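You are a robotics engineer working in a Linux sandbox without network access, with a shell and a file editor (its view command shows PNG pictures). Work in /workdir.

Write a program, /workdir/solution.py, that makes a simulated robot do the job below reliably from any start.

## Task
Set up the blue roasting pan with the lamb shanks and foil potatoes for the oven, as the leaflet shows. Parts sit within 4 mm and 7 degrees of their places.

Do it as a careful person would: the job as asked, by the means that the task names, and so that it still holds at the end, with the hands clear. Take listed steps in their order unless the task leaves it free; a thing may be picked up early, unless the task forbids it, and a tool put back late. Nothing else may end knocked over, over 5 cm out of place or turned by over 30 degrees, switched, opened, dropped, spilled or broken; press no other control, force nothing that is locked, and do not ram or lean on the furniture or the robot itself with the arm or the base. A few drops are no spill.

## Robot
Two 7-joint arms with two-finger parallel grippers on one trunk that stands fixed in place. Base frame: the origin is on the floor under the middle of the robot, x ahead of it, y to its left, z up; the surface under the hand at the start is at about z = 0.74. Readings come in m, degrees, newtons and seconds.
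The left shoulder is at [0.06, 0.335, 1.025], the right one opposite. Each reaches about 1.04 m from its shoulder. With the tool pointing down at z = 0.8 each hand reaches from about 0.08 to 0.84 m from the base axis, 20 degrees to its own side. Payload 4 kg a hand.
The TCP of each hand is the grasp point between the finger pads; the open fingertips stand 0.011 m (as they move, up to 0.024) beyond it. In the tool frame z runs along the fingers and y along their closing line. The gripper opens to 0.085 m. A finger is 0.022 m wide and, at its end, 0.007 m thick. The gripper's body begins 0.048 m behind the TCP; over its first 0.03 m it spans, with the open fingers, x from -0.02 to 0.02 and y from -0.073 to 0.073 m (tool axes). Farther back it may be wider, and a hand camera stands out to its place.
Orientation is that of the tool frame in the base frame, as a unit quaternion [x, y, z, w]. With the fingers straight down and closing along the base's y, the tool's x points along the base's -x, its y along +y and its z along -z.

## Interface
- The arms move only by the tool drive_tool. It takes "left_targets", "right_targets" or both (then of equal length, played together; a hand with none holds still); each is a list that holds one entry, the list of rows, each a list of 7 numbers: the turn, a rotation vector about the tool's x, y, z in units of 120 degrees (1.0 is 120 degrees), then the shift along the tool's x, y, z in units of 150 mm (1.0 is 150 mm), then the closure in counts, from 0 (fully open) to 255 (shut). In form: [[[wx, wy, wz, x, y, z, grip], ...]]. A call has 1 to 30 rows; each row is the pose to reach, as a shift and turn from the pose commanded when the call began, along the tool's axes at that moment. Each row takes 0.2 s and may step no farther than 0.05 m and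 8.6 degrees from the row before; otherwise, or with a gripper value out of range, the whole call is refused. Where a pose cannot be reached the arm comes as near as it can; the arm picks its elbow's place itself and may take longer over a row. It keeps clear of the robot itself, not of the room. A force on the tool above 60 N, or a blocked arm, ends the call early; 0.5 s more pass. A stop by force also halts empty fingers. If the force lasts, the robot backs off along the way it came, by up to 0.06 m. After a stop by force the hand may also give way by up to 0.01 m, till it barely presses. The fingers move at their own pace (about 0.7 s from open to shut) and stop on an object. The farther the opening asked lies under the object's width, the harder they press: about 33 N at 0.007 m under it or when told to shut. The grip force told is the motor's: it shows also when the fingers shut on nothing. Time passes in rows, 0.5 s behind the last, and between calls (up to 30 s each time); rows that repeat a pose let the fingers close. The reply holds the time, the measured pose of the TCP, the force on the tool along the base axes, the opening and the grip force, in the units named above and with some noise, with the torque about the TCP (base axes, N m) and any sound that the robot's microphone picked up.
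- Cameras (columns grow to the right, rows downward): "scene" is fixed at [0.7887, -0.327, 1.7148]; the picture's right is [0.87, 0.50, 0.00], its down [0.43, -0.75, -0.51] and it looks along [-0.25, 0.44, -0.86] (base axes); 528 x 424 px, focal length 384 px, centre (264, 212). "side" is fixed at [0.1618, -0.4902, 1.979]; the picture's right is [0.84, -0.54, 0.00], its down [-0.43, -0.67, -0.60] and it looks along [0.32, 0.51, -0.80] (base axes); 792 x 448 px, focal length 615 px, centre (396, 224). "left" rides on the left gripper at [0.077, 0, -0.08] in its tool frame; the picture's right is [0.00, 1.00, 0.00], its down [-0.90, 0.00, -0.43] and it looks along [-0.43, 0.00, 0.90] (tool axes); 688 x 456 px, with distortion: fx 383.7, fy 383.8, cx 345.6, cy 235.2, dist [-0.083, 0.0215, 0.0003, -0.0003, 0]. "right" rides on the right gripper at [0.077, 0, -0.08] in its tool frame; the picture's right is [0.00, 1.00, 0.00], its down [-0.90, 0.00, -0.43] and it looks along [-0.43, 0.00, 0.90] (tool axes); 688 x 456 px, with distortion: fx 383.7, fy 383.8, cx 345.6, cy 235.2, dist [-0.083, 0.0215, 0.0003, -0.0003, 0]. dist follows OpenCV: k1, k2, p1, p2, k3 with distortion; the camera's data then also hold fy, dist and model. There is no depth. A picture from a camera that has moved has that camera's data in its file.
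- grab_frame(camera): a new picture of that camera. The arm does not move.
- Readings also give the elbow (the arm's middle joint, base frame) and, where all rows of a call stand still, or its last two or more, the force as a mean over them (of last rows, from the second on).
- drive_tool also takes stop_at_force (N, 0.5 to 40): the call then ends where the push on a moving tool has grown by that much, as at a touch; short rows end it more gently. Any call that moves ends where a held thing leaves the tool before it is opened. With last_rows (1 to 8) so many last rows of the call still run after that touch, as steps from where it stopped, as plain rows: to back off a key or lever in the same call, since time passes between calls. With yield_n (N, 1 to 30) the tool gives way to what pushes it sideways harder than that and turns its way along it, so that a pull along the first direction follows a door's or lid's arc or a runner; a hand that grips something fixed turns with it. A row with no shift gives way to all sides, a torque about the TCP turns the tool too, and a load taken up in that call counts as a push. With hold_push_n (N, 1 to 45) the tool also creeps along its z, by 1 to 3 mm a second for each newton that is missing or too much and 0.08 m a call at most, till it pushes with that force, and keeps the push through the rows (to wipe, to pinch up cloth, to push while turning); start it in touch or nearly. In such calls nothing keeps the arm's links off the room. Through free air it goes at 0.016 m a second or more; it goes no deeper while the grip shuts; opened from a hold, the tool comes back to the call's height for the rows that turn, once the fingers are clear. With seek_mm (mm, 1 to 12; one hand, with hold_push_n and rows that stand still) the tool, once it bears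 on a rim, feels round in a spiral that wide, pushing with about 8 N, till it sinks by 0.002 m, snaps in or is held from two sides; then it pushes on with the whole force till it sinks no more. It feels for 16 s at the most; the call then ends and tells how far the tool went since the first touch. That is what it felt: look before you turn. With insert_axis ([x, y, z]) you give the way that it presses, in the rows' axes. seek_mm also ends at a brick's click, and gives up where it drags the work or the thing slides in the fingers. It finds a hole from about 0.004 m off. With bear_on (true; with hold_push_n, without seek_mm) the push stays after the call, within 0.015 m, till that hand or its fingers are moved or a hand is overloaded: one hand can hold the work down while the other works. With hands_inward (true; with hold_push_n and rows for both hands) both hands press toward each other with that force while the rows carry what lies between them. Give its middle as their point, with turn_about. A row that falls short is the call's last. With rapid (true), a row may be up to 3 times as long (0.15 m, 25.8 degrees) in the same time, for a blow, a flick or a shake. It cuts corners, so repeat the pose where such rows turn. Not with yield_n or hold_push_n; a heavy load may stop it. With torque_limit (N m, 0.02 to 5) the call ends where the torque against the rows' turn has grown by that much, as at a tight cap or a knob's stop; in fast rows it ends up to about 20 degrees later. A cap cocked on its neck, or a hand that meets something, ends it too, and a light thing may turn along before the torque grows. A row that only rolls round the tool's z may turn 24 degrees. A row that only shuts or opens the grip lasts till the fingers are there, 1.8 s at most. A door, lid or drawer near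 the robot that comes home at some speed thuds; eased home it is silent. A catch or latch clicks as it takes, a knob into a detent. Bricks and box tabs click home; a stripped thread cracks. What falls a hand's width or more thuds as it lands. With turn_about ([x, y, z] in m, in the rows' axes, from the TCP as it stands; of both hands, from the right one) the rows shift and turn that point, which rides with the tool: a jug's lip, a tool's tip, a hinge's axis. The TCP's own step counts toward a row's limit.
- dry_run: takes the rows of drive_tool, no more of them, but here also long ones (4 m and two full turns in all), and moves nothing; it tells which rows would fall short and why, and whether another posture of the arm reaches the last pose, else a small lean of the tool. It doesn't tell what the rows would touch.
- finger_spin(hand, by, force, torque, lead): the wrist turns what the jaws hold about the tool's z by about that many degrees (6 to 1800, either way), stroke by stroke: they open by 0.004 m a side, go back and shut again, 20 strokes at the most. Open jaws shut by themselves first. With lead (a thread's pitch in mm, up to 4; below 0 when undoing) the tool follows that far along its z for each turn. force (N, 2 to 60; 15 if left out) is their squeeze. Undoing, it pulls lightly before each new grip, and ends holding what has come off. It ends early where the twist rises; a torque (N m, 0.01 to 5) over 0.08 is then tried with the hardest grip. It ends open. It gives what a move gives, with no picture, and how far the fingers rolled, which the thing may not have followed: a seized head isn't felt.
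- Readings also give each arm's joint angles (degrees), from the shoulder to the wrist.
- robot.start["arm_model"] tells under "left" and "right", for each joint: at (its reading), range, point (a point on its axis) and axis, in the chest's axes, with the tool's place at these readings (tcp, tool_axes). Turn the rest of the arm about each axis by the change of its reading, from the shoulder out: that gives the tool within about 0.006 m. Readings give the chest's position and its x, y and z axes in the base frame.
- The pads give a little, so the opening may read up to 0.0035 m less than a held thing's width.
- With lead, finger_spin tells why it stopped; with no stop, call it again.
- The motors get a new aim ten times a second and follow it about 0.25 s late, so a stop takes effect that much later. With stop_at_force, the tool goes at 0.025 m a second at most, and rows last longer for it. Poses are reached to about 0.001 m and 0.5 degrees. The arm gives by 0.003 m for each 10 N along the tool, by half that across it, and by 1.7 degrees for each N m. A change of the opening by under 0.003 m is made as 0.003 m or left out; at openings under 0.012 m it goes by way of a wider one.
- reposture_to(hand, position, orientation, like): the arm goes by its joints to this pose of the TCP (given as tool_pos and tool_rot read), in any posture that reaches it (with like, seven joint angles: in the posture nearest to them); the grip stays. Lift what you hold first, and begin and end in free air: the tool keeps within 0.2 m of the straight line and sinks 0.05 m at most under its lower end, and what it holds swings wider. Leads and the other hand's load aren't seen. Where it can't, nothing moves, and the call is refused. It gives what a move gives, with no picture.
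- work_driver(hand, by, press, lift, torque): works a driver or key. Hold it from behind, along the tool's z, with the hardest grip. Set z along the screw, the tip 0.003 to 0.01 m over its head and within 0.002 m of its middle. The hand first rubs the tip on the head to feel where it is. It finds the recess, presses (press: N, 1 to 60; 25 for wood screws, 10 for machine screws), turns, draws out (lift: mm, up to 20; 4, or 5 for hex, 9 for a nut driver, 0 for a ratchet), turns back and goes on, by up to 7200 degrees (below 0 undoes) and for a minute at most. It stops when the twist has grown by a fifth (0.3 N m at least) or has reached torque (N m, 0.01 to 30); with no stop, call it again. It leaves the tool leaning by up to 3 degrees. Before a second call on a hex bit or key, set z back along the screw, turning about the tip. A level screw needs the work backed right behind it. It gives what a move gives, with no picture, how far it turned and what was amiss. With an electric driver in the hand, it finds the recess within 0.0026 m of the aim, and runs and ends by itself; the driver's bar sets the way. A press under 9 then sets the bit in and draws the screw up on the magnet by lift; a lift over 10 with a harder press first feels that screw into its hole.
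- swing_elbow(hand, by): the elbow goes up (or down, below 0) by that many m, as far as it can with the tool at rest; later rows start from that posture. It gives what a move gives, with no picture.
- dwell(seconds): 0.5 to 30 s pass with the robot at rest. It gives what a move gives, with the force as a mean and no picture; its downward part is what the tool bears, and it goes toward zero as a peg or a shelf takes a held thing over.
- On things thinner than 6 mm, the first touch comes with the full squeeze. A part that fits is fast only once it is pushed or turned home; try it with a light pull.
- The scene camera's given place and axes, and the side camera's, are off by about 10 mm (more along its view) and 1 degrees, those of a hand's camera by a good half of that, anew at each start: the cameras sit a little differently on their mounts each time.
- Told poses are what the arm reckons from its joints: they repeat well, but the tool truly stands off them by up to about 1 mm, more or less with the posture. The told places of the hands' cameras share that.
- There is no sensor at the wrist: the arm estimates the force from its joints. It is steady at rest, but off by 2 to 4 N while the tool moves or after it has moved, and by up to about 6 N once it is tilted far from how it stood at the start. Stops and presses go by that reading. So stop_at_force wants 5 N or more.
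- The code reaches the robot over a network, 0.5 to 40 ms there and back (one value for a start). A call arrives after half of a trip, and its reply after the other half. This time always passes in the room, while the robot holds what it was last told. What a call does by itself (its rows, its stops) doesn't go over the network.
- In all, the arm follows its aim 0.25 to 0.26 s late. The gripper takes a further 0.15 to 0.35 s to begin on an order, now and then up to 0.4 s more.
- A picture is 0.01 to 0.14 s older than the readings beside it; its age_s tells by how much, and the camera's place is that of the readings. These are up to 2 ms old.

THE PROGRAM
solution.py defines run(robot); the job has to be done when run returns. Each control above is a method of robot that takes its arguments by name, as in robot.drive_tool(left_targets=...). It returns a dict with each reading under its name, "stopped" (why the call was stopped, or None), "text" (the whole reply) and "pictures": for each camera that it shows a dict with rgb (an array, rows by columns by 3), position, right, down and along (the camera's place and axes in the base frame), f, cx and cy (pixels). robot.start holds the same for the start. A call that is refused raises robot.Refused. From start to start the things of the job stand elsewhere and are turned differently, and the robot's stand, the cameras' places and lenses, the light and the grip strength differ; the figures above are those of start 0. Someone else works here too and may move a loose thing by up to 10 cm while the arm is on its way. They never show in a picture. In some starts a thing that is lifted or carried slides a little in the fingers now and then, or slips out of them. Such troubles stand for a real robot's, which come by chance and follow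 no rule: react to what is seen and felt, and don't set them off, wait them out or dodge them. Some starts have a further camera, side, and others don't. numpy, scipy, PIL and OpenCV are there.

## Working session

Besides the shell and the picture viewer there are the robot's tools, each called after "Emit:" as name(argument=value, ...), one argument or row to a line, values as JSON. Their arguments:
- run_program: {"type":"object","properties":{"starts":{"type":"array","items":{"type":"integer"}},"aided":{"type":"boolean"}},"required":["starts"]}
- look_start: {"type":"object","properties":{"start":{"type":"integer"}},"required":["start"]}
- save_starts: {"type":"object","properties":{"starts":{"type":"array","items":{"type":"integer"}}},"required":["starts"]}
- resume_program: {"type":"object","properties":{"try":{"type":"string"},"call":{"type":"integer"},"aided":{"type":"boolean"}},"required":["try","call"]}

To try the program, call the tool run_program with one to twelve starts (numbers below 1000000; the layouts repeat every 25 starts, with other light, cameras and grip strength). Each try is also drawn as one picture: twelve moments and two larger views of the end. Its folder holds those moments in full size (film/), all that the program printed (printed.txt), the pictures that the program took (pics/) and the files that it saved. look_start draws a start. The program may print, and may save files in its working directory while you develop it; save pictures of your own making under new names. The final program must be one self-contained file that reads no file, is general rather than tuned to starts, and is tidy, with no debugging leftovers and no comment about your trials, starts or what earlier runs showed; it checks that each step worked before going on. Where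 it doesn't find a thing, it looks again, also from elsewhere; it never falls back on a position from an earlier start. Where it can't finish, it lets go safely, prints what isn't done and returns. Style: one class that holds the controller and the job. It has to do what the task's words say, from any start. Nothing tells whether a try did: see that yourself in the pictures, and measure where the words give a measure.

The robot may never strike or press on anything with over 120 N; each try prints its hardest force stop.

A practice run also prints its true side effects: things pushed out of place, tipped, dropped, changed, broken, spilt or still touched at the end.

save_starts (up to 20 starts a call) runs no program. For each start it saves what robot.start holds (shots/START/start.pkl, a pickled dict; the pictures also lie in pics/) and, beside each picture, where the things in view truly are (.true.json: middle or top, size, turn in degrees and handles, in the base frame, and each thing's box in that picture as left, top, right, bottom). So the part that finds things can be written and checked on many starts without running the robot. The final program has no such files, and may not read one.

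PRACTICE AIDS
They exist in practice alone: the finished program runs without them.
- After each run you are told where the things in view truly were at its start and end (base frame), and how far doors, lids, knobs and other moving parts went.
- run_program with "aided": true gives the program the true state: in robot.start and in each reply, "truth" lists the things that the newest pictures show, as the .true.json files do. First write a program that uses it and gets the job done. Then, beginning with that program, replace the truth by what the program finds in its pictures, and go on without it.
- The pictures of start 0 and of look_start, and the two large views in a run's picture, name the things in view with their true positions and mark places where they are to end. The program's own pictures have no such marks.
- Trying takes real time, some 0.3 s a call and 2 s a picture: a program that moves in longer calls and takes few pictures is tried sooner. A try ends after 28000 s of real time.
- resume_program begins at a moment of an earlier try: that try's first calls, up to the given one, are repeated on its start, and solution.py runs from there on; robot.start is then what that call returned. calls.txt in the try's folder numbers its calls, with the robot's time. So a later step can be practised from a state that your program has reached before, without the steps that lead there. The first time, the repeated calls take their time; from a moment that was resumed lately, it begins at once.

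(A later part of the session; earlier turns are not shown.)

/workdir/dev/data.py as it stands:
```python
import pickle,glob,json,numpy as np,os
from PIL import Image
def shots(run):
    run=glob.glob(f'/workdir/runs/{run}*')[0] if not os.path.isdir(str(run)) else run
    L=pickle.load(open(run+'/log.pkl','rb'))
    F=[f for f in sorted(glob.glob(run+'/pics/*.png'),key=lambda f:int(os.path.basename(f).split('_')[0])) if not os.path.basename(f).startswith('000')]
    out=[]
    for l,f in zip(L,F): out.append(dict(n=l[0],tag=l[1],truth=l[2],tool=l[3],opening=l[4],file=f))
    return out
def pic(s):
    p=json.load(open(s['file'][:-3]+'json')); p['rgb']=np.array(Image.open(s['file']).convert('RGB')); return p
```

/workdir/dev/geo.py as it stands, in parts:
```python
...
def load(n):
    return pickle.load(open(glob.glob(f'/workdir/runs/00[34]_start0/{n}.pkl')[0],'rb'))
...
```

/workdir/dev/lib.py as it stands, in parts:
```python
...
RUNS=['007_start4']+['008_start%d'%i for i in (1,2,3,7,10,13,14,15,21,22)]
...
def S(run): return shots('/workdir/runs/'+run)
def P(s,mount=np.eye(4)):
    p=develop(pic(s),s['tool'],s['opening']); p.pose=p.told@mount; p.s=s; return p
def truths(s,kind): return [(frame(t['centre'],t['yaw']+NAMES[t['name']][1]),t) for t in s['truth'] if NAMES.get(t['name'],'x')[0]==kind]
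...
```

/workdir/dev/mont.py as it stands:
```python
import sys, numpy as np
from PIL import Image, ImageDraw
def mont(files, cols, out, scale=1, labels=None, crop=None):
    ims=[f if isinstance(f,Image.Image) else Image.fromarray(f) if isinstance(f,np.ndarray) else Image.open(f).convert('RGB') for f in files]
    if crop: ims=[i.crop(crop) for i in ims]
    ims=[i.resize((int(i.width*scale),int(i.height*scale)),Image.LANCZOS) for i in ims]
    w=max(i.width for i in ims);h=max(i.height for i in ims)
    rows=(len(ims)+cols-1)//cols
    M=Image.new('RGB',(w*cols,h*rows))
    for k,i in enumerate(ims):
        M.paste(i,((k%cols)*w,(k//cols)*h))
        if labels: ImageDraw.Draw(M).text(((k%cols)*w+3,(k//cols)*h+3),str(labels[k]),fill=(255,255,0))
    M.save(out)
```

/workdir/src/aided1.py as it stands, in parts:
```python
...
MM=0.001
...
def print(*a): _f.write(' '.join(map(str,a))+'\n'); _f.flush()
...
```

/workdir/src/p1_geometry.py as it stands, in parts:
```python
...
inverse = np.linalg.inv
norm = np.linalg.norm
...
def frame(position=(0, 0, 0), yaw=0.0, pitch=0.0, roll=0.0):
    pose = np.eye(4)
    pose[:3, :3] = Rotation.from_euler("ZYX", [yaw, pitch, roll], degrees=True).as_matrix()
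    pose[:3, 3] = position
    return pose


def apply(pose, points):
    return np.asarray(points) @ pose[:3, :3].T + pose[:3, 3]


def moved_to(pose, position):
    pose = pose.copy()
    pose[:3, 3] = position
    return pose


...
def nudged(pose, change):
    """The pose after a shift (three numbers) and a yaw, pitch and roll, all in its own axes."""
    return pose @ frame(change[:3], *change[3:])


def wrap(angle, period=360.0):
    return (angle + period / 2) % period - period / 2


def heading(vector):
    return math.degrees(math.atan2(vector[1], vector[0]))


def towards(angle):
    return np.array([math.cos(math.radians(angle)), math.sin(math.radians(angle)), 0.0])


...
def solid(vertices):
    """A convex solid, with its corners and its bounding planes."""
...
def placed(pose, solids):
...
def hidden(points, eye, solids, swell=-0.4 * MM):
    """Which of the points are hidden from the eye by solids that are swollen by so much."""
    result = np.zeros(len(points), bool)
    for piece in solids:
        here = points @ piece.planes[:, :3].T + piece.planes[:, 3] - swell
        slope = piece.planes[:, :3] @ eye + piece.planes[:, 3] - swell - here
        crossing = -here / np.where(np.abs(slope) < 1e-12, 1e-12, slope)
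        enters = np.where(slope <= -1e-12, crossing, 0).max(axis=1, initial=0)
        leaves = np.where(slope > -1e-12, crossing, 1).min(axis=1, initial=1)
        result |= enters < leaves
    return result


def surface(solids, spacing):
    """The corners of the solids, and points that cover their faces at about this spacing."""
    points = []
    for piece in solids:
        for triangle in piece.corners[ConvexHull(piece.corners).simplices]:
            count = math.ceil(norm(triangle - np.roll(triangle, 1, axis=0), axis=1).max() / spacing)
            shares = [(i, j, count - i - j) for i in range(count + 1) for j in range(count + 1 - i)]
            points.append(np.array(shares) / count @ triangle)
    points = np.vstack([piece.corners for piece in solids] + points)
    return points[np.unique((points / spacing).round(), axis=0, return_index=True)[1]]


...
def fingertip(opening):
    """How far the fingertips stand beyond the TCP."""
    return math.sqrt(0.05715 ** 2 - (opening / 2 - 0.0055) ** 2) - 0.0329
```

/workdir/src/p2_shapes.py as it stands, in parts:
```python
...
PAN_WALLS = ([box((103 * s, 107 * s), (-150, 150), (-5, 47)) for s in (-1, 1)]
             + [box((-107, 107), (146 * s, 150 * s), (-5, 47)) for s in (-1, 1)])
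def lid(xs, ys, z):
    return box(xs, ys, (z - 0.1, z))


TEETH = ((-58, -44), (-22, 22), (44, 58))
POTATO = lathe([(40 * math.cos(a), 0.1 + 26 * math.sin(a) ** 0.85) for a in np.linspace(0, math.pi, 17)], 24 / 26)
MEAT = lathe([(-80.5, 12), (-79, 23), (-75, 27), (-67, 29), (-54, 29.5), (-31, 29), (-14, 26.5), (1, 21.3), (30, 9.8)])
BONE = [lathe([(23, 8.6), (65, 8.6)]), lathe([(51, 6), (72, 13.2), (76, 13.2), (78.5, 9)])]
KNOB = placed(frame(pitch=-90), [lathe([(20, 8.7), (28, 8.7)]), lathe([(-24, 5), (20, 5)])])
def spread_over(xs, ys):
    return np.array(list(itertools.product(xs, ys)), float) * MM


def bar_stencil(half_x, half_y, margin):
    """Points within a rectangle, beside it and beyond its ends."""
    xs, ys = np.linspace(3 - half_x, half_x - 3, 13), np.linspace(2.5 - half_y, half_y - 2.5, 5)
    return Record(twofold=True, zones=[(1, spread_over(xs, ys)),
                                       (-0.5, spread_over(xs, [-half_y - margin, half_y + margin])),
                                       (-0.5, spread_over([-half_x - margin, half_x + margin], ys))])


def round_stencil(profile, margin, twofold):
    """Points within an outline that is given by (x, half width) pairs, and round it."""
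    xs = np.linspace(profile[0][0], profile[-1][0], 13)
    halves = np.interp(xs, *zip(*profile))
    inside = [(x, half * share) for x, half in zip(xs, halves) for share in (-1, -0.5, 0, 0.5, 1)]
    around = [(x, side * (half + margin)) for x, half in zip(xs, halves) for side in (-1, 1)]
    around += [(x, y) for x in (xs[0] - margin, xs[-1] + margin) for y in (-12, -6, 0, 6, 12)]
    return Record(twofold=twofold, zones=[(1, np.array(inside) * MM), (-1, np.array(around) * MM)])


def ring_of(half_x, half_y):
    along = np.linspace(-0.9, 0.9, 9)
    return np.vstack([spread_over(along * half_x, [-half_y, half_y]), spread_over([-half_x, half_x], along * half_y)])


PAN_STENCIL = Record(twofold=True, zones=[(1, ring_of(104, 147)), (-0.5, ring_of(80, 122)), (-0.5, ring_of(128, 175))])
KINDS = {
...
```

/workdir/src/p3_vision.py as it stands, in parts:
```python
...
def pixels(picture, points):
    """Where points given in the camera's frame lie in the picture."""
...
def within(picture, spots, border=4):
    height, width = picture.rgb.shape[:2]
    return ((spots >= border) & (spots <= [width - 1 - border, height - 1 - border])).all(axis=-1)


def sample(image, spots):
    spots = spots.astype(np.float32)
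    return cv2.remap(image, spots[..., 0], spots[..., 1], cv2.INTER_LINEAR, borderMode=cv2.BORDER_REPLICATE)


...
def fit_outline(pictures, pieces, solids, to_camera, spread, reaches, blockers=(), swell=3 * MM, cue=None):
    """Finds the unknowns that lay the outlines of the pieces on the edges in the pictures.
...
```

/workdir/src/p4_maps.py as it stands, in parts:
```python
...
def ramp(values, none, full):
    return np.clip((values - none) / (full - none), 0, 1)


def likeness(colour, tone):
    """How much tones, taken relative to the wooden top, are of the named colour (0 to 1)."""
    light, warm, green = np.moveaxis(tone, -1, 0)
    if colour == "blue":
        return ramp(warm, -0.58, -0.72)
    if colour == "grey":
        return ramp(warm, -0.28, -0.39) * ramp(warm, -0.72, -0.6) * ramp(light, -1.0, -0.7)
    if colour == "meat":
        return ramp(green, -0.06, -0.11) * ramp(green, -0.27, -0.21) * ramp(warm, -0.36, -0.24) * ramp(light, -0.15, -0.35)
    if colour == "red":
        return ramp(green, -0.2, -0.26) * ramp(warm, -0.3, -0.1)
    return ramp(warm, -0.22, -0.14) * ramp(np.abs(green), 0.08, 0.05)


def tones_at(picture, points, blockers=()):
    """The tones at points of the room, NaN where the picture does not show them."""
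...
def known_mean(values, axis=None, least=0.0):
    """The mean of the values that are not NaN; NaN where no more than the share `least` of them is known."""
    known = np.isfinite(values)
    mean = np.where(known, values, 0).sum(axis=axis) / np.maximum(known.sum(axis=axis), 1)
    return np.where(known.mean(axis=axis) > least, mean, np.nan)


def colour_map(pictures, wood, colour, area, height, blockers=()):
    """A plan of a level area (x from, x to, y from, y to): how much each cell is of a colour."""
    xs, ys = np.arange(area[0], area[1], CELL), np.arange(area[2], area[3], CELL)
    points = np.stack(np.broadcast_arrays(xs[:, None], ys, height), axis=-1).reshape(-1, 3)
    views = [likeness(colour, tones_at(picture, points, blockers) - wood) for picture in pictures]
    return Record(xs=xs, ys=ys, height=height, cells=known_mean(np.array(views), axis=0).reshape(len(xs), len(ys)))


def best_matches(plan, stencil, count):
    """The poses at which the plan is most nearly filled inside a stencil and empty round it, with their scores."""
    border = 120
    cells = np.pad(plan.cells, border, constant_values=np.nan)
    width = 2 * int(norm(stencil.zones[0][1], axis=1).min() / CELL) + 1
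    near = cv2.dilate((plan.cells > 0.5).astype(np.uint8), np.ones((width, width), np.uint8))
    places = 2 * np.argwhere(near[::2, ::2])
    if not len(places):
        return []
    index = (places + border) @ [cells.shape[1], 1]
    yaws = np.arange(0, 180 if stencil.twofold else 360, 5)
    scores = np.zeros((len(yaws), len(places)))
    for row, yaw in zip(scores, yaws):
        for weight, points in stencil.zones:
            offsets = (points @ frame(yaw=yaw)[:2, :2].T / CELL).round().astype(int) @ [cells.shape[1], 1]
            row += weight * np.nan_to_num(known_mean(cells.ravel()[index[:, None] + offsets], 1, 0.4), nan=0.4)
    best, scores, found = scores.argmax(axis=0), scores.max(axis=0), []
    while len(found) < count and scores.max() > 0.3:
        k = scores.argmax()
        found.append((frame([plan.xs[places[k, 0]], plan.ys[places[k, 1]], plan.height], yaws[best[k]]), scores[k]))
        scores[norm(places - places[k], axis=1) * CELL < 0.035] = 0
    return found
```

```bash
cd /workdir; python3 - <<'E'
p='src/p2_shapes.py'; s=open(p).read()
i=s.index('PAN_STENCIL =')
s=s[:i]+'''def grips(point, width, depth, openings, rolls=(0,), turns=(0,), pitches=(0, -10, 10, -20, 20, -30, 30), cost=0):
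    """Ways to hold a thing at a point, as poses of the tool in its frame, with the fingertips so deep beyond."""
    reach_in = DOWN @ frame([0, 0, depth * MM - fingertip(width * MM)])
    return [Record(pose=frame(np.array(point) * MM, turn) @ frame(roll=roll) @ frame(pitch=pitch) @ reach_in,
                   point=point, width=width * MM, openings=[opening * MM for opening in openings],
                   cost=cost + 0.8 * abs(roll) + 0.4 * abs(pitch))
            for turn, roll, pitch in itertools.product(turns, rolls, pitches)]


SHANK_ROLLS = (0, 10, -10, 20, -20, 25, -25, 30)
BONE_GRIPS = grips((41, 0, 0), 17, 7, (34, 26), (0, 20, -20, 30, -30, 40, -40), (0, 180), (0, -15, 15, -30, 30))
PAN_STENCIL = Record(twofold=True, zones=[(1, ring_of(104, 147)), (-0.5, ring_of(80, 122)), (-0.5, ring_of(128, 175))])
PAN_FRAME = np.c_[ring_of(14.5, 60.5) + [46 * MM, 76 * MM], np.full(36, 4 * MM)]
BLUE_RIM = np.array([1.5, 0, -1.5])
DARK_RIM = np.array([-0.6, -0.6, -0.6])

# edges: the solids whose outlines show; height: of the middle; level: of the stencil; spread: how far the
# pose may be off (mm, degrees); match: the least agreement of a true outline; fitted: sits in a tight seat.
KINDS = {
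    "rack": Record(
        solids=[box((-97, 97), (-67, 67), (-28, -16))] + KNOB, edges=[lid((-97, 97), (-67, 67), -16), KNOB[0]],
        height=28 * MM, colour="grey", level=12 * MM, stencil=bar_stencil(95, 65, 8),
        spread=(5, 5, 2, 4, 0, 0), match=0.55, fitted=True,
        grips=grips((0, 0, 20), 17.6, 12, (40,), turns=range(-90, 90, 15), pitches=range(0, -56, -5))),
    "shank": Record(
        solids=[MEAT] + BONE, edges=[MEAT] + BONE, height=29 * MM, colour="meat", level=33 * MM,
        stencil=round_stencil([(-75, 20), (-32, 24), (0, 17), (24, 7)], 12, False),
        spread=(5, 5, 5, 5, 2, 0), match=0.45, fitted=False,
        grips=grips((-14, 0, 0), 55, 4, (72, 60), SHANK_ROLLS, (0, 180))
        + grips((-4, 0, 0), 52, 4, (70, 56), SHANK_ROLLS, (0, 180), cost=8)
        + grips((4, 0, 0), 46, 4, (62, 51), SHANK_ROLLS, (0, 180), cost=60)),
    "potato": Record(
        solids=[POTATO], edges=[POTATO], height=24 * MM, colour="grey", level=30 * MM,
        stencil=round_stencil([(-31, 5), (-22, 14), (0, 18), (22, 14), (31, 5)], 11, True),
        spread=(4, 4, 3, 5, 0, 0), match=0.33, fitted=False,
        grips=grips((0, 0, 0), 51, 4, (68, 60, 55), (0, 10, -10, 20, -20))
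        + grips((0, 0, 0), 79, 3, (85,), (0, 5, -5, 10, -10), (90,), cost=40)),
    "rest": Record(
        solids=[box((-58, 58), (-12, 12), (-21, -16)), box((-58, 58), (-1.5, 1.5), (-21, -3))]
        + [box(xs, (-1.5, 1.5), (-3, 21)) for xs in TEETH],
        edges=[lid((-58, 58), (-12.1, 12.1), -15)] + [lid(xs, (-1.3, 1.3), 21) for xs in TEETH],
        height=21 * MM, colour="grey", level=5 * MM, stencil=bar_stencil(58, 12, 5),
        spread=(5, 5, 2, 5, 0, 0), match=0.52, fitted=True, grips=grips((0, 0, 0), 3.5, -1, (20, 13))),
    "divider": Record(
        solids=[box((-101, 101), (-1.3, 1.3), (-22, 22)), box((-80, 80), (-8, 8), (-22, -20))],
        edges=[lid((-101, 101), (-1.2, 1.2), 22), lid((-80, 80), (-8, 8), -20)],
        height=22 * MM, colour="grey", level=2 * MM, stencil=bar_stencil(80, 8, 5),
        spread=(5, 5, 2, 4, 0, 0), match=0.55, fitted=True,
        grips=[grip for x in (0, -35, 35) for grip in grips((x, 0, 0), 2.8, 6, (20, 13), cost=abs(x))]),
}

# The leaflet's steps in their order: a kind, its place over the middle of the pan's floor (mm), its yaw.
SEATS = [("divider", (0, 0, 22), 0), ("rest", (46, 76, 21), 90), ("rack", (0, -77, 28), 0),
         ("shank", (0, 109, 29), 0), ("shank", (0, 43, 29), 0),
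         ("potato", (48, -110, 28), 0), ("potato", (-48, -110, 28), 0),
         ("potato", (48, -44, 28), 0), ("potato", (-48, -44, 28), 0)]
'''
open(p,'w').write(s)

p='src/p4_maps.py'; s=open(p).read()
s=s.replace('''    return Record(xs=xs, ys=ys, height=height, cells=known_mean(np.array(views), axis=0).reshape(len(xs), len(ys)))''',
'''    cells = (known_mean(np.array(views), axis=0) + np.fmax.reduce(views)) / 2
    return Record(xs=xs, ys=ys, height=height, cells=cells.reshape(len(xs), len(ys)))''')
s+='''

def end_of_top(pictures, wood, start, angle, width, length):
    """How far from a point the top ends, along a strip that runs at this angle."""
    steps = np.arange(0, length, CELL)
    across = np.linspace(-width / 2, width / 2, 41)[:, None] * towards(angle + 90)
    points = (start + steps[:, None, None] * towards(angle) + across).reshape(-1, 3)
    views = [tones_at(picture, points) - wood for picture in pictures]
    top = np.fmax.reduce([likeness(colour, view) for view in views for colour in ("wood", "red")])
    shares = np.nan_to_num(top).reshape(len(steps), -1).mean(axis=1)
    falls = [shares[k - 10:k].mean() - 2 * shares[k:k + 15].mean() for k in range(10, len(steps) - 1)]
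    return steps[9 + np.argmax(falls)]


def fit_foil(picture, wood, pose):
    """The pose of a potato outside the pan, or None.

    Foil mirrors the top at its rim, so the outline hardly shows; the grey core within it does.
    """
    cells = spread_over(range(-50, 51), range(-34, 35))
    for halves in ((50, 34), (47, 31), (44, 28), (44, 28)):
        window = cells[norm(cells / halves, axis=1) < MM]
        light, warm, _ = np.nan_to_num(tones_at(picture, apply(pose, np.c_[window, np.full(len(window), 8 * MM)])) - wood).T
        core = ramp(warm, -0.15, -0.3) * (light > -0.8) + 1e-6
        middle = core @ window / core.sum()
        (xx, xy), (_, yy) = (window - middle).T * core @ (window - middle) / core.sum()
        pose = nudged(pose, [*middle, 0, heading([xx - yy, 2 * xy]) / 2, 0, 0])
    return pose if 1700 < core.sum() < 3000 and 2.1 < xx / yy < 4.5 and norm(middle) < MM else None
'''
open(p,'w').write(s)
E
cd dev; cat > t_det2.py <<'E'
from lib import *
cal=pickle.load(open('cal.pkl','rb'))
for run in RUNS:
    m,pan,true=cal[run]; sh=S(run)[:9]; t0=time.time()
    pics=[P(s,m) for s in sh]; py=pan[1,3]; px=pan[0,3]
    g=np.c_[spread_over(range(330,600,10),range(0,600,10)),np.full(27*60,TABLE)]
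    wood=np.nanmedian(np.vstack([tones_at(p,g) for p in pics[:1]]),0)
    o=np.array([px,py,TABLE])
    w=end_of_top(pics,wood,o+[-.15,.16,0],90,.5,.6)+.16; f=end_of_top(pics,wood,o+[-.12,0,0],180,.5,.6)+.12; l=end_of_top(pics,wood,o+[.11,0.03,0],0,.16,.2)+.11
    print(run,'wall %.3f front %.3f leaflet %.3f'%(w,f,l),wood,'frame',[known_mean(np.array([likeness('blue',tones_at(p,apply(pan@frame(yaw=a),PAN_FRAME))-wood) for p in pics[5:]])).round(2) for a in (0,180)])
    L=l*1000
    block=placed(pan,PAN_WALLS+[box((-600,600),(w*1000,w*1000+200),(-10,900)),solid([(L+x,y,z) for y in (-215,w*1000) for x,z in ((0,-5),(140,265),(200,-5))])])
    for k,n in (('rack',1),('shank',2),('potato',4),('rest',1),('divider',1)):
        K=KINDS[k]; t0=time.time()
        pl=colour_map(pics,wood,K.colour,(px-f+.006,1.06,py-.6,py+w),TABLE+K.level,block); t1=time.time()
        b=best_matches(pl,K.stencil,n+2); TT=[T for s in sh for T,t in truths(s,k)]; o=[]
        for T,s in b:
            G=min(TT,key=lambda G:norm((G-T)[:2,3])); o.append('%.2f(%.0f,%.0f)'%(s,norm((G-T)[:2,3])*1000,wrap(heading(T[:3,0])-heading(G[:3,0]),180 if K.stencil.twofold else 360))+('' if norm((G-T)[:2,3])<.03 else str((T-pan)[:2,3])))
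        for T,s in b[:n]: block+=placed(moved_to(T,[*T[:2,3],TABLE+K.height]),K.solids)
        if k in('rest','divider') or run==RUNS[0]: print('   ',k,*o,'| %.1f %.1f'%(t1-t0,time.time()-t1))
E
python3 t_det2.py
```

```text
007_start4 wall 0.406 front 0.462 leaflet 0.164 [ 4.77  0.4  -0.01] frame [np.float64(0.97), np.float64(0.01)]
    rack 0.91(4,2) 0.61(42,-88)[ 0.2  -0.27] 0.55(296,-88)[ 0.04 -0.56] | 0.9 0.1
    shank 0.85(8,1) 0.84(8,-2) 0.75(46,-164)[-0.03  0.32] 0.72(46,-162)[0.01 0.24] | 1.2 0.0
    potato 0.97(2,-5) 0.95(3,-11) 0.94(3,-3) 0.90(3,2) 0.67(151,2)[ 0.02 -0.5 ] 0.66(191,57)[ 0.08 -0.48] | 4.6 0.1
    rest 0.86(2,2) 0.57(812,87)[ 0.06 -0.5 ] 0.56(849,-3)[ 0.09 -0.53] | 15.6 0.0
    divider 0.59(1,1) 0.57(584,16)[ 0.03 -0.56] 0.56(578,-39)[ 0.29 -0.36] | 15.4 0.0
008_start1 wall 0.408 front 0.462 leaflet 0.156 [ 4.76  0.58 -0.02] frame [np.float64(0.99), np.float64(0.0)]
    rest 0.90(3,-2) 0.64(997,-17)[ 0.26 -0.59] 0.59(956,28)[ 0.23 -0.56] | 15.7 0.0
    divider 0.63(3,3) 0.58(734,58)[ 0.24 -0.58] 0.55(699,-82)[ 0.24 -0.54] | 17.4 0.0
008_start2 wall 0.404 front 0.462 leaflet 0.152 [ 4.67  0.31 -0.01] frame [np.float64(0.99), np.float64(0.0)]
    rest 0.70(4,3) 0.60(941,43)[ 0.08 -0.55] 0.59(875,23)[ 0.04 -0.5 ] | 17.8 0.1
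    divider 0.57(627,-42)[ 0.02 -0.54] 0.56(3,-2) 0.55(669,38)[ 0.07 -0.56] | 16.7 0.0
008_start3 wall 0.408 front 0.462 leaflet 0.162 [ 4.79  0.51 -0.01] frame [np.float64(0.97), np.float64(0.0)]
    rest 0.86(1,2) 0.56(698,-18)[ 0.06 -0.49] 0.54(920,77)[ 0.31 -0.59] | 19.7 0.0
    divider 0.66(2,2) 0.60(505,-18)[ 0.26 -0.31] 0.53(559,7)[ 0.04 -0.56] | 19.3 0.0
008_start7 wall 0.406 front 0.462 leaflet 0.152 [4.67 0.41 0.  ] frame [np.float64(0.97), np.float64(0.0)]
    rest 0.89(2,-1) 0.57(675,84)[ 0.22 -0.28] 0.56(744,-16)[ 0.06 -0.5 ] | 18.5 0.1
    divider 0.69(1,0) 0.65(532,-20)[ 0.22 -0.26] 0.61(479,-10)[0.15 0.24] | 19.4 0.1
008_start10 wall 0.406 front 0.462 leaflet 0.160 [ 4.65  0.47 -0.02] frame [np.float64(0.98), np.float64(0.0)]
    rest 0.84(2,2) 0.58(685,87)[ 0.08 -0.55] 0.58(835,-48)[ 0.3  -0.59] | 19.2 0.1
    divider 0.67(0,2) 0.55(751,-33)[ 0.24 -0.57] 0.54(632,-68)[ 0.04 -0.57] | 20.5 0.1
008_start13 wall 0.408 front 0.464 leaflet 0.158 [4.48 0.46 0.01] frame [np.float64(0.99), np.float64(0.0)]
    rest 0.94(3,-1) 0.74(1061,-46)[ 0.3  -0.59] 0.59(855,54)[ 0.05 -0.49] | 16.2 0.1
    divider 0.75(2,-2) 0.68(613,18)[ 0.23 -0.33] 0.65(754,18)[ 0.24 -0.54] | 14.6 0.0
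008_start14 wall 0.406 front 0.462 leaflet 0.162 [4.89 0.44 0.04] frame [np.float64(0.98), np.float64(0.0)]
    rest 0.90(2,-2) 0.64(887,88)[ 0.27 -0.59] 0.58(826,-17)[ 0.22 -0.54] | 14.7 0.0
    divider 0.64(3,-2) 0.56(704,73)[ 0.25 -0.56] 0.51(745,23)[ 0.27 -0.6 ] | 14.7 0.0
008_start15 wall 0.406 front 0.462 leaflet 0.152 [4.68 0.46 0.01] frame [np.float64(1.0), np.float64(0.02)]
    rest 0.94(0,-2) 0.79(914,83)[ 0.3  -0.59] 0.69(854,83)[ 0.17 -0.59] | 16.8 0.0
    divider 0.74(599,-72)[ 0.24 -0.54] 0.65(687,23)[ 0.3 -0.6] 0.64(3,-2) | 15.4 0.0
008_start21 wall 0.406 front 0.462 leaflet 0.152 [4.58 0.42 0.01] frame [np.float64(0.97), np.float64(0.0)]
    rest 0.86(3,1) 0.58(889,-14)[ 0.32 -0.59] 0.58(730,-59)[ 0.08 -0.55] | 15.9 0.0
    divider 0.59(1,1) 0.55(573,-39)[ 0.04 -0.56] 0.55(703,1)[ 0.24 -0.58] | 16.6 0.0
008_start22 wall 0.406 front 0.462 leaflet 0.160 [ 4.91  0.46 -0.01] frame [np.float64(0.93), np.float64(0.0)]
    rest 0.88(2,-1) 0.56(908,74)[ 0.04 -0.56] 0.55(893,-6)[ 0.09 -0.53] | 15.6 0.0
    divider 0.65(0,-1) 0.55(612,44)[ 0.04 -0.56] 0.55(718,-66)[ 0.24 -0.54] | 15.4 0.0
```

```bash
cd /workdir; python3 - <<'E'
p='src/p1_geometry.py'; s=open(p).read()
a=s.index("    result = np.zeros(len(points), bool)"); b=s.index("def surface(")
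s=s[:a]+'''    result = np.zeros(len(points), bool)
    rays = (points - eye) / norm(points - eye, axis=1, keepdims=True)
    for piece in solids:
        aside = norm(piece.middle - eye) ** 2 - (rays @ (piece.middle - eye)) ** 2
        near = np.flatnonzero(aside < (piece.radius + 2 * abs(swell)) ** 2)
        here = points[near] @ piece.planes[:, :3].T + piece.planes[:, 3] - swell
        slope = piece.planes[:, :3] @ eye + piece.planes[:, 3] - swell - here
        crossing = -here / np.where(np.abs(slope) < 1e-12, 1e-12, slope)
        enters = np.where(slope <= -1e-12, crossing, 0).max(axis=1, initial=0)
        leaves = np.where(slope > -1e-12, crossing, 1).min(axis=1, initial=1)
        result[near] |= enters < leaves
    return result


'''+s[b:]
open(p,'w').write(s)
E
cd dev; cat > t_v4.py <<'E'
from lib import *
cal=pickle.load(open('cal.pkl','rb')); ims=[]
xs,ys=np.meshgrid(np.arange(-120,120,.75),np.arange(-45,45,.75))
for run in RUNS[:9]:
    m,pan,true=cal[run]; sh=S(run); row=[]
    G=[T for s in sh[:9] for T,t in truths(s,'divider')][0]
    for s in sh[:10]:
        p=P(s,m); X=apply(G,np.c_[xs.ravel(),ys.ravel(),0*xs.ravel()-20]*MM); sp=pixels(p,apply(inverse(p.pose),X))
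        if within(p,sp).mean()>0.7: row.append(np.clip(sample(p.rgb,sp.reshape(*xs.shape,2))*1.2,0,255).astype(np.uint8))
    row=row[-1:]+row[:-1]
    ims+=(row+[np.zeros_like(row[0])]*5)[:5]
mont(ims,5,'../view/a.png',1)
E
python3 t_v4.py
```

```text
(no output)
```

View /workdir/view/a.png

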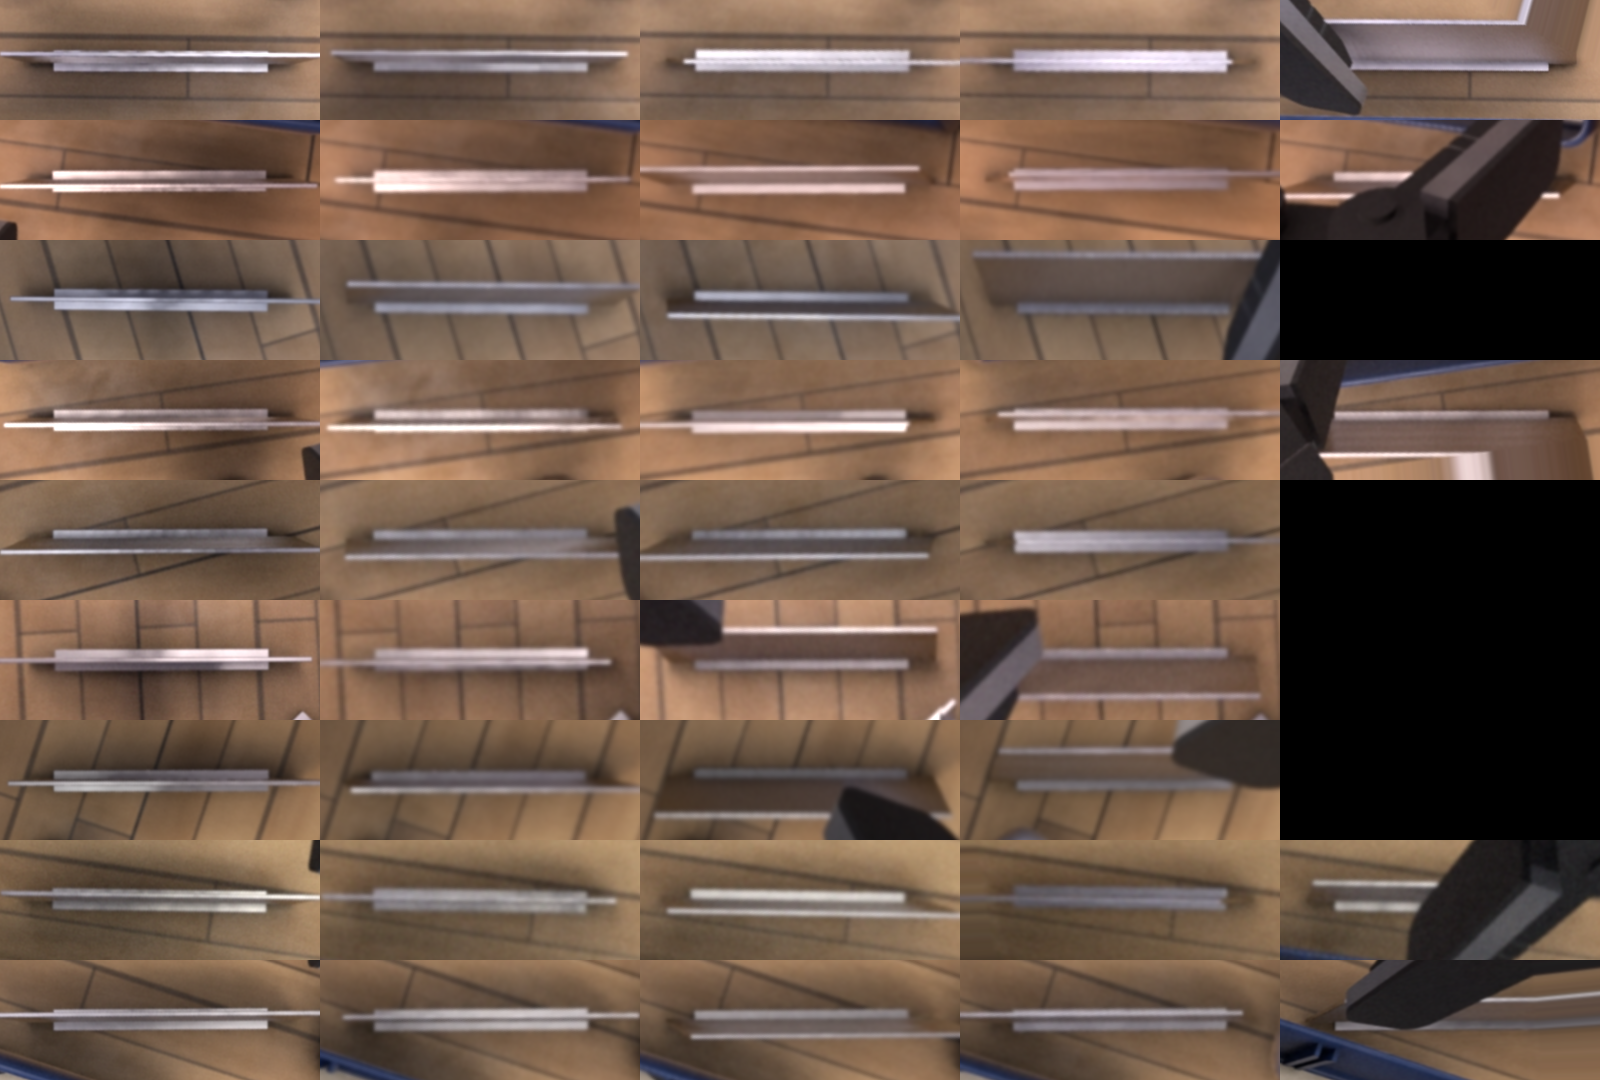

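```bash
cd /workdir; python3 - <<'E'
p='src/p2_shapes.py'; s=open(p).read()
a=s.index("def bar_stencil"); b=s.index("def round_stencil")
s=s[:a]+'''def bar_stencil(half_x, half_y, margin):
    """Points within a rectangle, beside it and beyond its ends."""
    xs, ys = np.linspace(3 - half_x, half_x - 3, 13), np.linspace(2.5 - half_y, half_y - 2.5, 5)
    beside = [side * (half_y + margin * k) for side in (-1, 1) for k in (1, 2, 3)]
    return Record(twofold=True, zones=[(1, spread_over(xs, ys)), (-1.2, spread_over(xs, beside)),
                                       (-0.4, spread_over([-half_x - margin, half_x + margin], ys))])


'''+s[b:]
s=s.replace("bar_stencil(95, 65, 8)","bar_stencil(95, 65, 6)").replace("bar_stencil(80, 8, 5)","bar_stencil(80, 8, 4)").replace("bar_stencil(58, 12, 5)","bar_stencil(58, 12, 4)")
open(p,'w').write(s)
p='src/p4_maps.py'; s=open(p).read()
s=s.replace("scores.max() > 0.3:","scores.max() > 0.25:")
open(p,'w').write(s)
p='dev/t_det2.py'; s=open(p).read()
s=s.replace("""            G=min(TT""","""            T=moved_to(T,[*T[:2,3],TABLE+K.height+(0.01 if k=='shank' else 0)]); sp=np.array(K.spread,float); sp[:3]*=MM
            pp=sorted([p for p in pics if within(p,pixels(p,apply(inverse(p.pose),T[None,:3,3])),30)[0] and not hidden(T[None,:3,3],p.pose[:3,3],p.fingers,.003)[0]],key=lambda p:norm((p.pose-T)[:2,3]))[:2]
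            r=fit_outline(pp,K.edges,K.solids,lambda u,p:inverse(p.pose)@nudged(T,u),sp,(10,5),block); T=nudged(T,r.unknowns); o.append('[%.2f %.2f]'%(r.match,r.share))
            G=min(TT""").replace("if k in('rest','divider') or run==RUNS[0]:","if k in('rack','rest','divider') or run==RUNS[0]:").replace("    print(run,'wall","    0 and print(run,'wall")
s=s.replace("block=placed(pan,PAN_WALLS+[box((-600,600),(w*1000,","L-=4;block=placed(pan,PAN_WALLS+[box((-600,600),(w*1000-3,")
open(p,'w').write(s)
E
cd dev; python3 t_det2.py
```

```text
    rack [0.95 0.97] 0.84(1,-1) [0.40 0.97] 0.58(44,-1)[ 0.17 -0.29] [0.48 0.91] 0.57(36,-1)[ 0.23 -0.34] | 0.5 0.2
    shank [0.81 1.00] 0.85(1,-0) [0.72 0.88] 0.84(1,-0) [0.36 0.89] 0.75(51,-161)[-0.04  0.32] [0.28 1.00] 0.72(50,-161)[0.   0.24] | 0.4 0.2
    potato [0.49 1.00] 0.97(1,-0) [0.51 1.00] 0.95(3,-10) [0.52 1.00] 0.94(1,-1) [0.43 0.90] 0.90(1,-3) [0.43 1.00] 0.67(157,4)[ 0.02 -0.51] [0.40 1.00] 0.66(191,58)[ 0.08 -0.49] | 0.4 0.2
    rest [0.86 0.96] 0.84(0,0) [0.61 0.95] 0.47(332,6)[-0.17 -0.04] [0.54 0.86] 0.43(39,0)[-0.13  0.33] | 0.6 0.2
    divider [0.00 0.00] 0.56(578,-39)[ 0.29 -0.36] [0.92 0.80] 0.56(1,0) [0.71 0.84] 0.43(36,0)[-0.17  0.02] | 0.6 0.1
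    rack [0.93 1.00] 0.87(1,0) [0.44 1.00] 0.60(30,-0)[ 0.17 -0.37] [0.44 0.89] 0.55(40,-0)[ 0.16 -0.3 ] | 0.4 0.2
    rest [0.82 1.00] 0.89(1,0) [0.51 1.00] 0.48(37,0)[-0.17  0.27] [0.48 0.92] 0.42(53,0)[-0.21  0.35] | 0.5 0.2
    divider [0.81 0.87] 0.63(1,-0) [0.61 0.95] 0.44(31,-0)[-0.15  0.07] [0.46 0.81] 0.43(41,-0)[-0.16 -0.  ] | 0.5 0.2
    rack [0.94 1.00] 0.95(1,0) [0.42 1.00] 0.62(34,0)[ 0.12 -0.35] [0.29 0.86] 0.57(256,5)[ 0.04 -0.56] | 0.4 0.2
    rest [0.84 1.00] 0.70(1,1) [0.61 1.00] 0.46(306,15)[-0.24  0.02] [0.59 1.00] 0.44(319,15)[-0.28  0.01] | 0.5 0.1
    divider [0.87 1.00] 0.54(2,1) [0.21 0.91] 0.39(291,73)[0.03 0.07] [0.37 0.76] 0.39(565,-38)[ 0.11 -0.41] | 0.6 0.2
    rack [0.93 1.00] 0.77(1,-0) [0.49 1.00] 0.62(35,-0)[ 0.2  -0.31] [0.45 1.00] 0.56(38,-0)[ 0.13 -0.31] | 0.4 0.2
    rest [0.84 1.00] 0.86(1,0) [0.34 0.74] 0.44(699,54)[ 0.26 -0.34] [0.49 1.00] 0.42(41,-0)[-0.23  0.13] | 0.6 0.1
    divider [0.90 0.89] 0.63(1,-0) [0.40 0.98] 0.58(514,-10)[ 0.28 -0.31] [0.26 0.92] 0.47(220,-8)[0.03 0.07] | 0.6 0.2
    rack [0.95 0.89] 0.83(0,-0) [0.56 0.84] 0.59(38,-0)[ 0.16 -0.27] [0.58 0.85] 0.58(32,-0)[ 0.09 -0.26] | 0.4 0.2
    rest [0.83 1.00] 0.88(1,0) [0.61 1.00] 0.59(200,-81)[-0.25 -0.04] [0.62 0.98] 0.56(157,-81)[-0.26  0.  ] | 0.6 0.2
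    divider [0.49 0.77] 0.68(505,72)[ 0.14 -0.33] [0.88 0.95] 0.66(1,-0) [0.53 0.78] 0.49(474,73)[ 0.1  -0.33] | 0.6 0.2
    rack [0.94 1.00] 0.90(1,0) [0.45 0.93] 0.59(34,0)[ 0.12 -0.28] [0.42 1.00] 0.59(42,0)[ 0.08 -0.34] | 0.4 0.2
    rest [0.82 1.00] 0.79(1,0) [0.44 0.67] 0.40(460,9)[ 0.15 -0.23] [0.53 0.90] 0.39(36,0)[-0.22  0.1 ] | 0.5 0.2
    divider [0.77 0.84] 0.63(1,-0) [0.26 0.86] 0.44(302,87)[0.03 0.08] [0.51 1.00] 0.43(30,0) | 0.6 0.2
    rack [0.92 0.79] 0.85(2,0) [0.36 0.73] 0.63(319,-2)[ 0.24 -0.59] [0.33 0.85] 0.56(42,0)[ 0.16 -0.27] | 0.4 0.2
    rest [0.76 1.00] 0.93(1,0) [0.40 1.00] 0.50(35,0)[-0.28  0.26] [0.43 1.00] 0.47(265,26)[-0.3   0.02] | 0.5 0.1
    divider [0.83 0.78] 0.77(1,-0) [0.63 0.99] 0.51(36,-0)[-0.32  0.02] [0.00 0.00] 0.44(850,-42)[ 0.31 -0.6 ] | 0.5 0.1
    rack [0.91 0.96] 0.78(1,0) [0.41 1.00] 0.55(41,0)[ 0.12 -0.34] [0.52 0.79] 0.55(34,0)[ 0.18 -0.3 ] | 0.4 0.2
    rest [0.77 0.79] 0.87(1,0) [0.58 0.92] 0.43(168,66)[-0.17 -0.02] [0.45 0.86] 0.43(27,-0) | 0.5 0.1
    divider [0.78 1.00] 0.58(2,1) [0.00 0.00] 0.54(505,43)[ 0.25 -0.28] [0.59 1.00] 0.41(38,1)[-0.16  0.04] | 0.5 0.2
    rack [0.94 0.95] 0.79(1,-0) [0.63 0.69] 0.72(319,12)[ 0.25 -0.59] [0.45 0.95] 0.60(32,-0)[ 0.14 -0.27] | 0.4 0.2
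    rest [0.86 0.93] 0.87(0,-1) [0.00 0.00] 0.51(914,83)[ 0.3  -0.59] [0.40 1.00] 0.51(319,69)[-0.17 -0.13] | 0.5 0.1
    divider [0.85 1.00] 0.63(0,-0) [0.00 0.00] 0.44(692,48)[ 0.31 -0.6 ] [0.61 0.99] 0.43(39,-0)[-0.18 -0.13] | 0.5 0.2
    rack [0.93 0.95] 0.86(1,-0) [0.48 0.81] 0.61(39,-0)[ 0.24 -0.29] [0.41 1.00] 0.59(43,-0)[ 0.19 -0.36] | 0.4 0.2
    rest [0.80 1.00] 0.88(0,-0) [0.39 1.00] 0.46(41,-0)[-0.22  0.16] [0.45 1.00] 0.45(38,-1)[-0.21  0.08] | 0.6 0.2
    divider [0.88 1.00] 0.52(0,-0) [0.46 0.63] 0.45(125,-54)[-0.1  -0.07] [0.21 0.86] 0.44(291,-54)[0.03 0.09] | 0.6 0.2
    rack [0.94 0.89] 0.85(0,0) [0.46 0.85] 0.65(37,0)[ 0.18 -0.27] [0.41 0.97] 0.56(43,0)[ 0.2  -0.35] | 0.4 0.2
    rest [0.80 1.00] 0.87(1,0) [0.58 1.00] 0.48(350,-20)[-0.26 -0.01] [0.58 1.00] 0.47(393,-19)[-0.28 -0.05] | 0.5 0.1
    divider [0.85 1.00] 0.58(0,0) [0.33 0.96] 0.43(307,25)[0.03 0.07] [0.44 0.59] 0.40(294,-63)[-0.03  0.15] | 0.5 0.2
```

```bash
cd /workdir/dev; cat > t_pot4.py <<'E'
from lib import *
cal=pickle.load(open('cal.pkl','rb')); K=KINDS['potato']
def oval(a,b,n=24):
    t=np.arange(n)*2*math.pi/n; return np.c_[a*np.cos(t),b*np.sin(t)]*MM
_l=likeness
def likeness(c,t):
    return ramp(t[...,0],-1.0,0.7) if c=='bright' else _l(c,t)
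D=[]
for run in RUNS:
    m,pan,_=cal[run]; sh=S(run)
    g=np.c_[spread_over(range(330,600,10),range(0,600,10)),np.full(27*60,TABLE)]
    wood=np.nanmedian(tones_at(P(sh[0]),g),0); C=[]
    for i,s in enumerate(sh):
        if s['tag'] not in('check potato','look potato'): continue
        TT=[G for G,t in truths(s,'potato') if (abs((G-pan)[:2,3])<[.1,.145]).all()]
        if not TT or norm((s['tool']-pan)[:2,3]-[0,-.07])>.1: continue
        C.append((run,i,s,TT))
    for run,i,s,TT in C[::2]:
        p=P(s,m); D.append((run,i,p,TT,pan,colour_map([p],wood,'bright',(pan[0,3]-.11,pan[0,3]+.11,pan[1,3]-.155,pan[1,3]+.155),0.773)))
print(len(D))
for name,z in (('a',[(1,np.vstack([oval(20,8,10),oval(10,3,4)])),(-1.5,oval(37,23)),(1,oval(44,29))]),('b',[(1,np.vstack([oval(20,8,10),oval(10,3,4)])),(-2.5,oval(38,23.5)),(2,oval(43,29))]),('c',[(1.5,np.vstack([oval(24,11,14),oval(12,5,6)])),(-1.5,oval(37,23)),(.5,oval(44,29))])):
    R=[];M=[];F=[];SC=[]
    for run,i,p,TT,pan,pl in D:
        b=best_matches(pl,Record(twofold=True,zones=z),10); fits=[]
        for T,s in b:
            r=fit_outline([p],K.edges,K.solids,lambda u,p:inverse(p.pose)@nudged(T,u),[.004,.004,.003,5,0,0],(12,6),placed(pan,PAN_WALLS),cue=DARK_RIM)
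            T=nudged(T,r.unknowns); fits.append((T,r.match,s))
            if min(norm((T-G)[:2,3]) for G in TT)>0.04: F.append((r.match,s))
        for G in TT:
            k=[j for j,(T,_,_) in enumerate(fits) if norm((T-G)[:2,3])<.004 and abs(wrap(heading(T[:3,0])-heading(G[:3,0]),180))<6]
            R.append(k[0] if k else 99); M.append(fits[k[0]][1] if k else np.nan); SC.append(fits[k[0]][2] if k else np.nan)
    R=np.array(R); F=np.array(F); print(name,len(R),'miss',(R==99).sum(),'rank',np.bincount(R[R<99]),'match',np.nanpercentile(M,[0,5,50]),'score',np.nanpercentile(SC,[0,5,50]),'false',len(F),np.percentile(F,[50,95,100],axis=0).T.tolist() if len(F) else '')
E
python3 t_pot4.py
```

```text
25
a 47 miss 47 rank [] match [nan nan nan] score [nan nan nan] false 127 [[0.17031858870550579, 0.30005519478732207, 0.39765674147696367], [0.6720787465572358, 1.0854535548576523, 1.169230769230769]]
b 47 miss 47 rank [] match [nan nan nan] score [nan nan nan] false 145 [[0.1804925024052738, 0.3074869019762366, 0.4216413354570261], [0.8705935911872447, 1.2444444444444445, 1.55]]
c 47 miss 47 rank [] match [nan nan nan] score [nan nan nan] false 149 [[0.16271239906343224, 0.30030587475031373, 0.3956803422015322], [0.683850922435522, 1.4791690867507097, 1.5770971540813195]]
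numpy/lib/_nanfunctions_impl.py:1406: RuntimeWarning: All-NaN slice encountered
  return _nanquantile_unchecked(
```

```bash
cd /workdir; python3 - <<'E'
p='src/p4_maps.py'; s=open(p).read()
s=s.replace('''    if colour == "red":''','''    if colour == "bright":
        return ramp(light, -1.0, 0.7)
    if colour == "red":''')
open(p,'w').write(s)
E
cd dev; python3 t_pot4.py
```

```text
25
a 47 miss 13 rank [19 11  4] match [0.46 0.51 0.67] score [0.8  0.81 0.89] false 179 [[0.17535437934921835, 0.2852127674288556, 0.3022468618067621], [0.6116456453760509, 0.7552364896860949, 0.8036160668624299]]
b 47 miss 13 rank [22  7  5] match [0.49 0.51 0.66] score [1.   1.01 1.15] false 179 [[0.17645022679034422, 0.2752482741153779, 0.39926150061869037], [0.7328316260661396, 0.9003328936471908, 1.0468326357858522]]
c 47 miss 10 rank [18 11  8] match [0.39 0.49 0.66] score [0.91 0.94 1.02] false 180 [[0.1680274850135735, 0.28956133043959736, 0.3968461385412673], [0.6634555976414529, 0.8448930170418073, 0.9284707945805468]]
```

```bash
cd /workdir/dev; python3 - <<'E'
s=open('t_pot4.py').read()
s=s.replace("            R.append(k[0]","            if not k and name=='a': print(run,i,(G-pan)[:3,3]*1000,round(heading(G[:3,0])),pixels(p,apply(inverse(p.pose),G[None,:3,3])),[(((T-G)[:2,3]*1000).round(0).tolist(),round(wrap(heading(T[:3,0])-heading(G[:3,0]),180)),round(float(m),2),round(float(s),2)) for T,m,s in fits if norm((T-G)[:2,3])<.03])\n            R.append(k[0]")
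s=s.replace("    R=[];M","    if name!='a': break\n    R=[];M")
open('t_pot5.py','w').write(s)
E
python3 t_pot5.py
```

```text
25
007_start4 88 [  48.55 -111.36   27.74] -180 [[459.39 236.48]] [([4.0, -12.0], 38, 0.35, 0.87)]
007_start4 88 [ -48.45 -109.36   27.74] 179 [[454.39 387.04]] [([-19.0, -18.0], 90, 0.3, 0.93), ([12.0, -19.0], -74, 0.17, 0.74)]
008_start1 43 [  48.31 -110.54   28.55] 179 [[447.74 221.55]] [([0.0, -6.0], 15, 0.32, 0.83)]
008_start1 43 [ -46.69 -109.54   28.55] 0 [[455.54 361.22]] [([-24.0, -10.0], 45, 0.3, 0.94), ([17.0, -1.0], -26, 0.33, 0.66)]
008_start3 40 [ -46.93 -110.82   27.99] -180 [[453.13 354.66]] [([-23.0, -6.0], 30, 0.37, 1.04), ([17.0, 1.0], -21, 0.42, 0.61)]
008_start7 39 [ -49.02 -105.95   27.45] 0 [[435.26 383.14]] [([-3.0, -3.0], -4, 0.38, 0.81)]
008_start10 44 [  47.6  -108.21   28.21] 1 [[451.32 227.88]] [([4.0, -14.0], 40, 0.32, 0.85)]
008_start10 44 [ -47.4  -109.21   28.21] 180 [[449.8  371.19]] [([-22.0, -7.0], 30, 0.28, 0.94), ([12.0, -12.0], 80, 0.31, 0.77)]
008_start13 39 [  48.6  -110.94   27.61] 179 [[449.96 212.57]] [([-15.0, -4.0], 59, 0.25, 0.83), ([25.0, -11.0], -45, 0.15, 0.64)]
008_start13 39 [ -48.4  -110.94   27.61] -180 [[459.52 368.64]] [([-26.0, -13.0], 49, 0.28, 1.0), ([4.0, -10.0], -38, 0.24, 0.81)]
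008_start15 42 [ -46.69 -111.15   27.94] 180 [[445.37 379.47]] [([-13.0, -9.0], -35, 0.15, 0.88), ([22.0, -14.0], -54, 0.2, 0.56)]
008_start21 40 [ -48.11 -109.95   28.04] 180 [[455.7  386.28]] [([-11.0, -1.0], 25, 0.27, 0.86)]
008_start22 37 [  48.2  -112.3    28.55] 177 [[450.67 245.91]] [([0.0, -4.0], 13, 0.37, 0.82)]
a 47 miss 13 rank [19 11  4] match [0.46 0.51 0.67] score [0.8  0.81 0.89] false 179 [[0.17535437934921835, 0.2852127674288556, 0.3022468618067621], [0.6116456453760509, 0.7552364896860949, 0.8036160668624299]]
```

```bash
cd /workdir/dev; python3 - <<'E'
s=open('t_pot4.py').read()
a=s.index("for name,z in"); b=s.index("    R=[];M")
s=s[:a]+'''import copy
def sharp(pl,sg,g):
    q=copy.copy(pl); c=np.nan_to_num(pl.cells,nan=0.5).astype(np.float32); q.cells=ramp(pl.cells-cv2.GaussianBlur(c,(0,0),sg),-g,g); return q
core=np.vstack([oval(20,8,10),oval(10,3,4)])
for name,sg,g,z in (('a',2,.04,[(1.5,oval(42.5,28,36)),(-1.5,oval(38,23.5,36)),(0.5,core)]),('b',3,.06,[(1.5,oval(42.5,28,36)),(-1.5,oval(38,23.5,36)),(0.5,core)]),('c',5,.1,[(1,oval(43,29,36)),(-1.5,oval(37.5,23,36)),(1,core)]),('d',3,.06,[(1,oval(43,29,36)),(-1.5,oval(37.5,23,36)),(1,oval(26,13))])):
'''+s[b:]
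s=s.replace("best_matches(pl,Record(twofold=True,zones=z),10)","best_matches(sharp(pl,sg,g),Record(twofold=True,zones=z),8)")
open('t_pot5.py','w').write(s)
E
python3 t_pot5.py
```

```text
25
a 47 miss 13 rank [22  8  2  1  1] match [0.46 0.52 0.68] score [0.88 0.99 1.15] false 148 [[0.24119344210288585, 0.4111914238990952, 0.49146771552070634], [0.8935532247549706, 1.0293840152765354, 1.1623880298514115]]
b 47 miss 12 rank [22  9  2  1  1] match [0.39 0.46 0.67] score [0.96 1.01 1.19] false 146 [[0.24130561185551197, 0.388893272819828, 0.4447540950275333], [0.8724460577688475, 1.0364476722699396, 1.1018339904054764]]
c 47 miss 11 rank [24  9  1  2] match [0.49 0.51 0.67] score [1.15 1.19 1.38] false 142 [[0.2131509322282521, 0.3227831974019051, 0.4491035320984604], [0.9552332659971731, 1.1427595921193425, 1.2982638074399588]]
d 47 miss 15 rank [25  3  3  1] match [0.46 0.51 0.67] score [1.07 1.15 1.38] false 143 [[0.21028643133033936, 0.3619458766931658, 0.45472355942214915], [0.9632523753103754, 1.1135220454453962, 1.270675858689679]]
```

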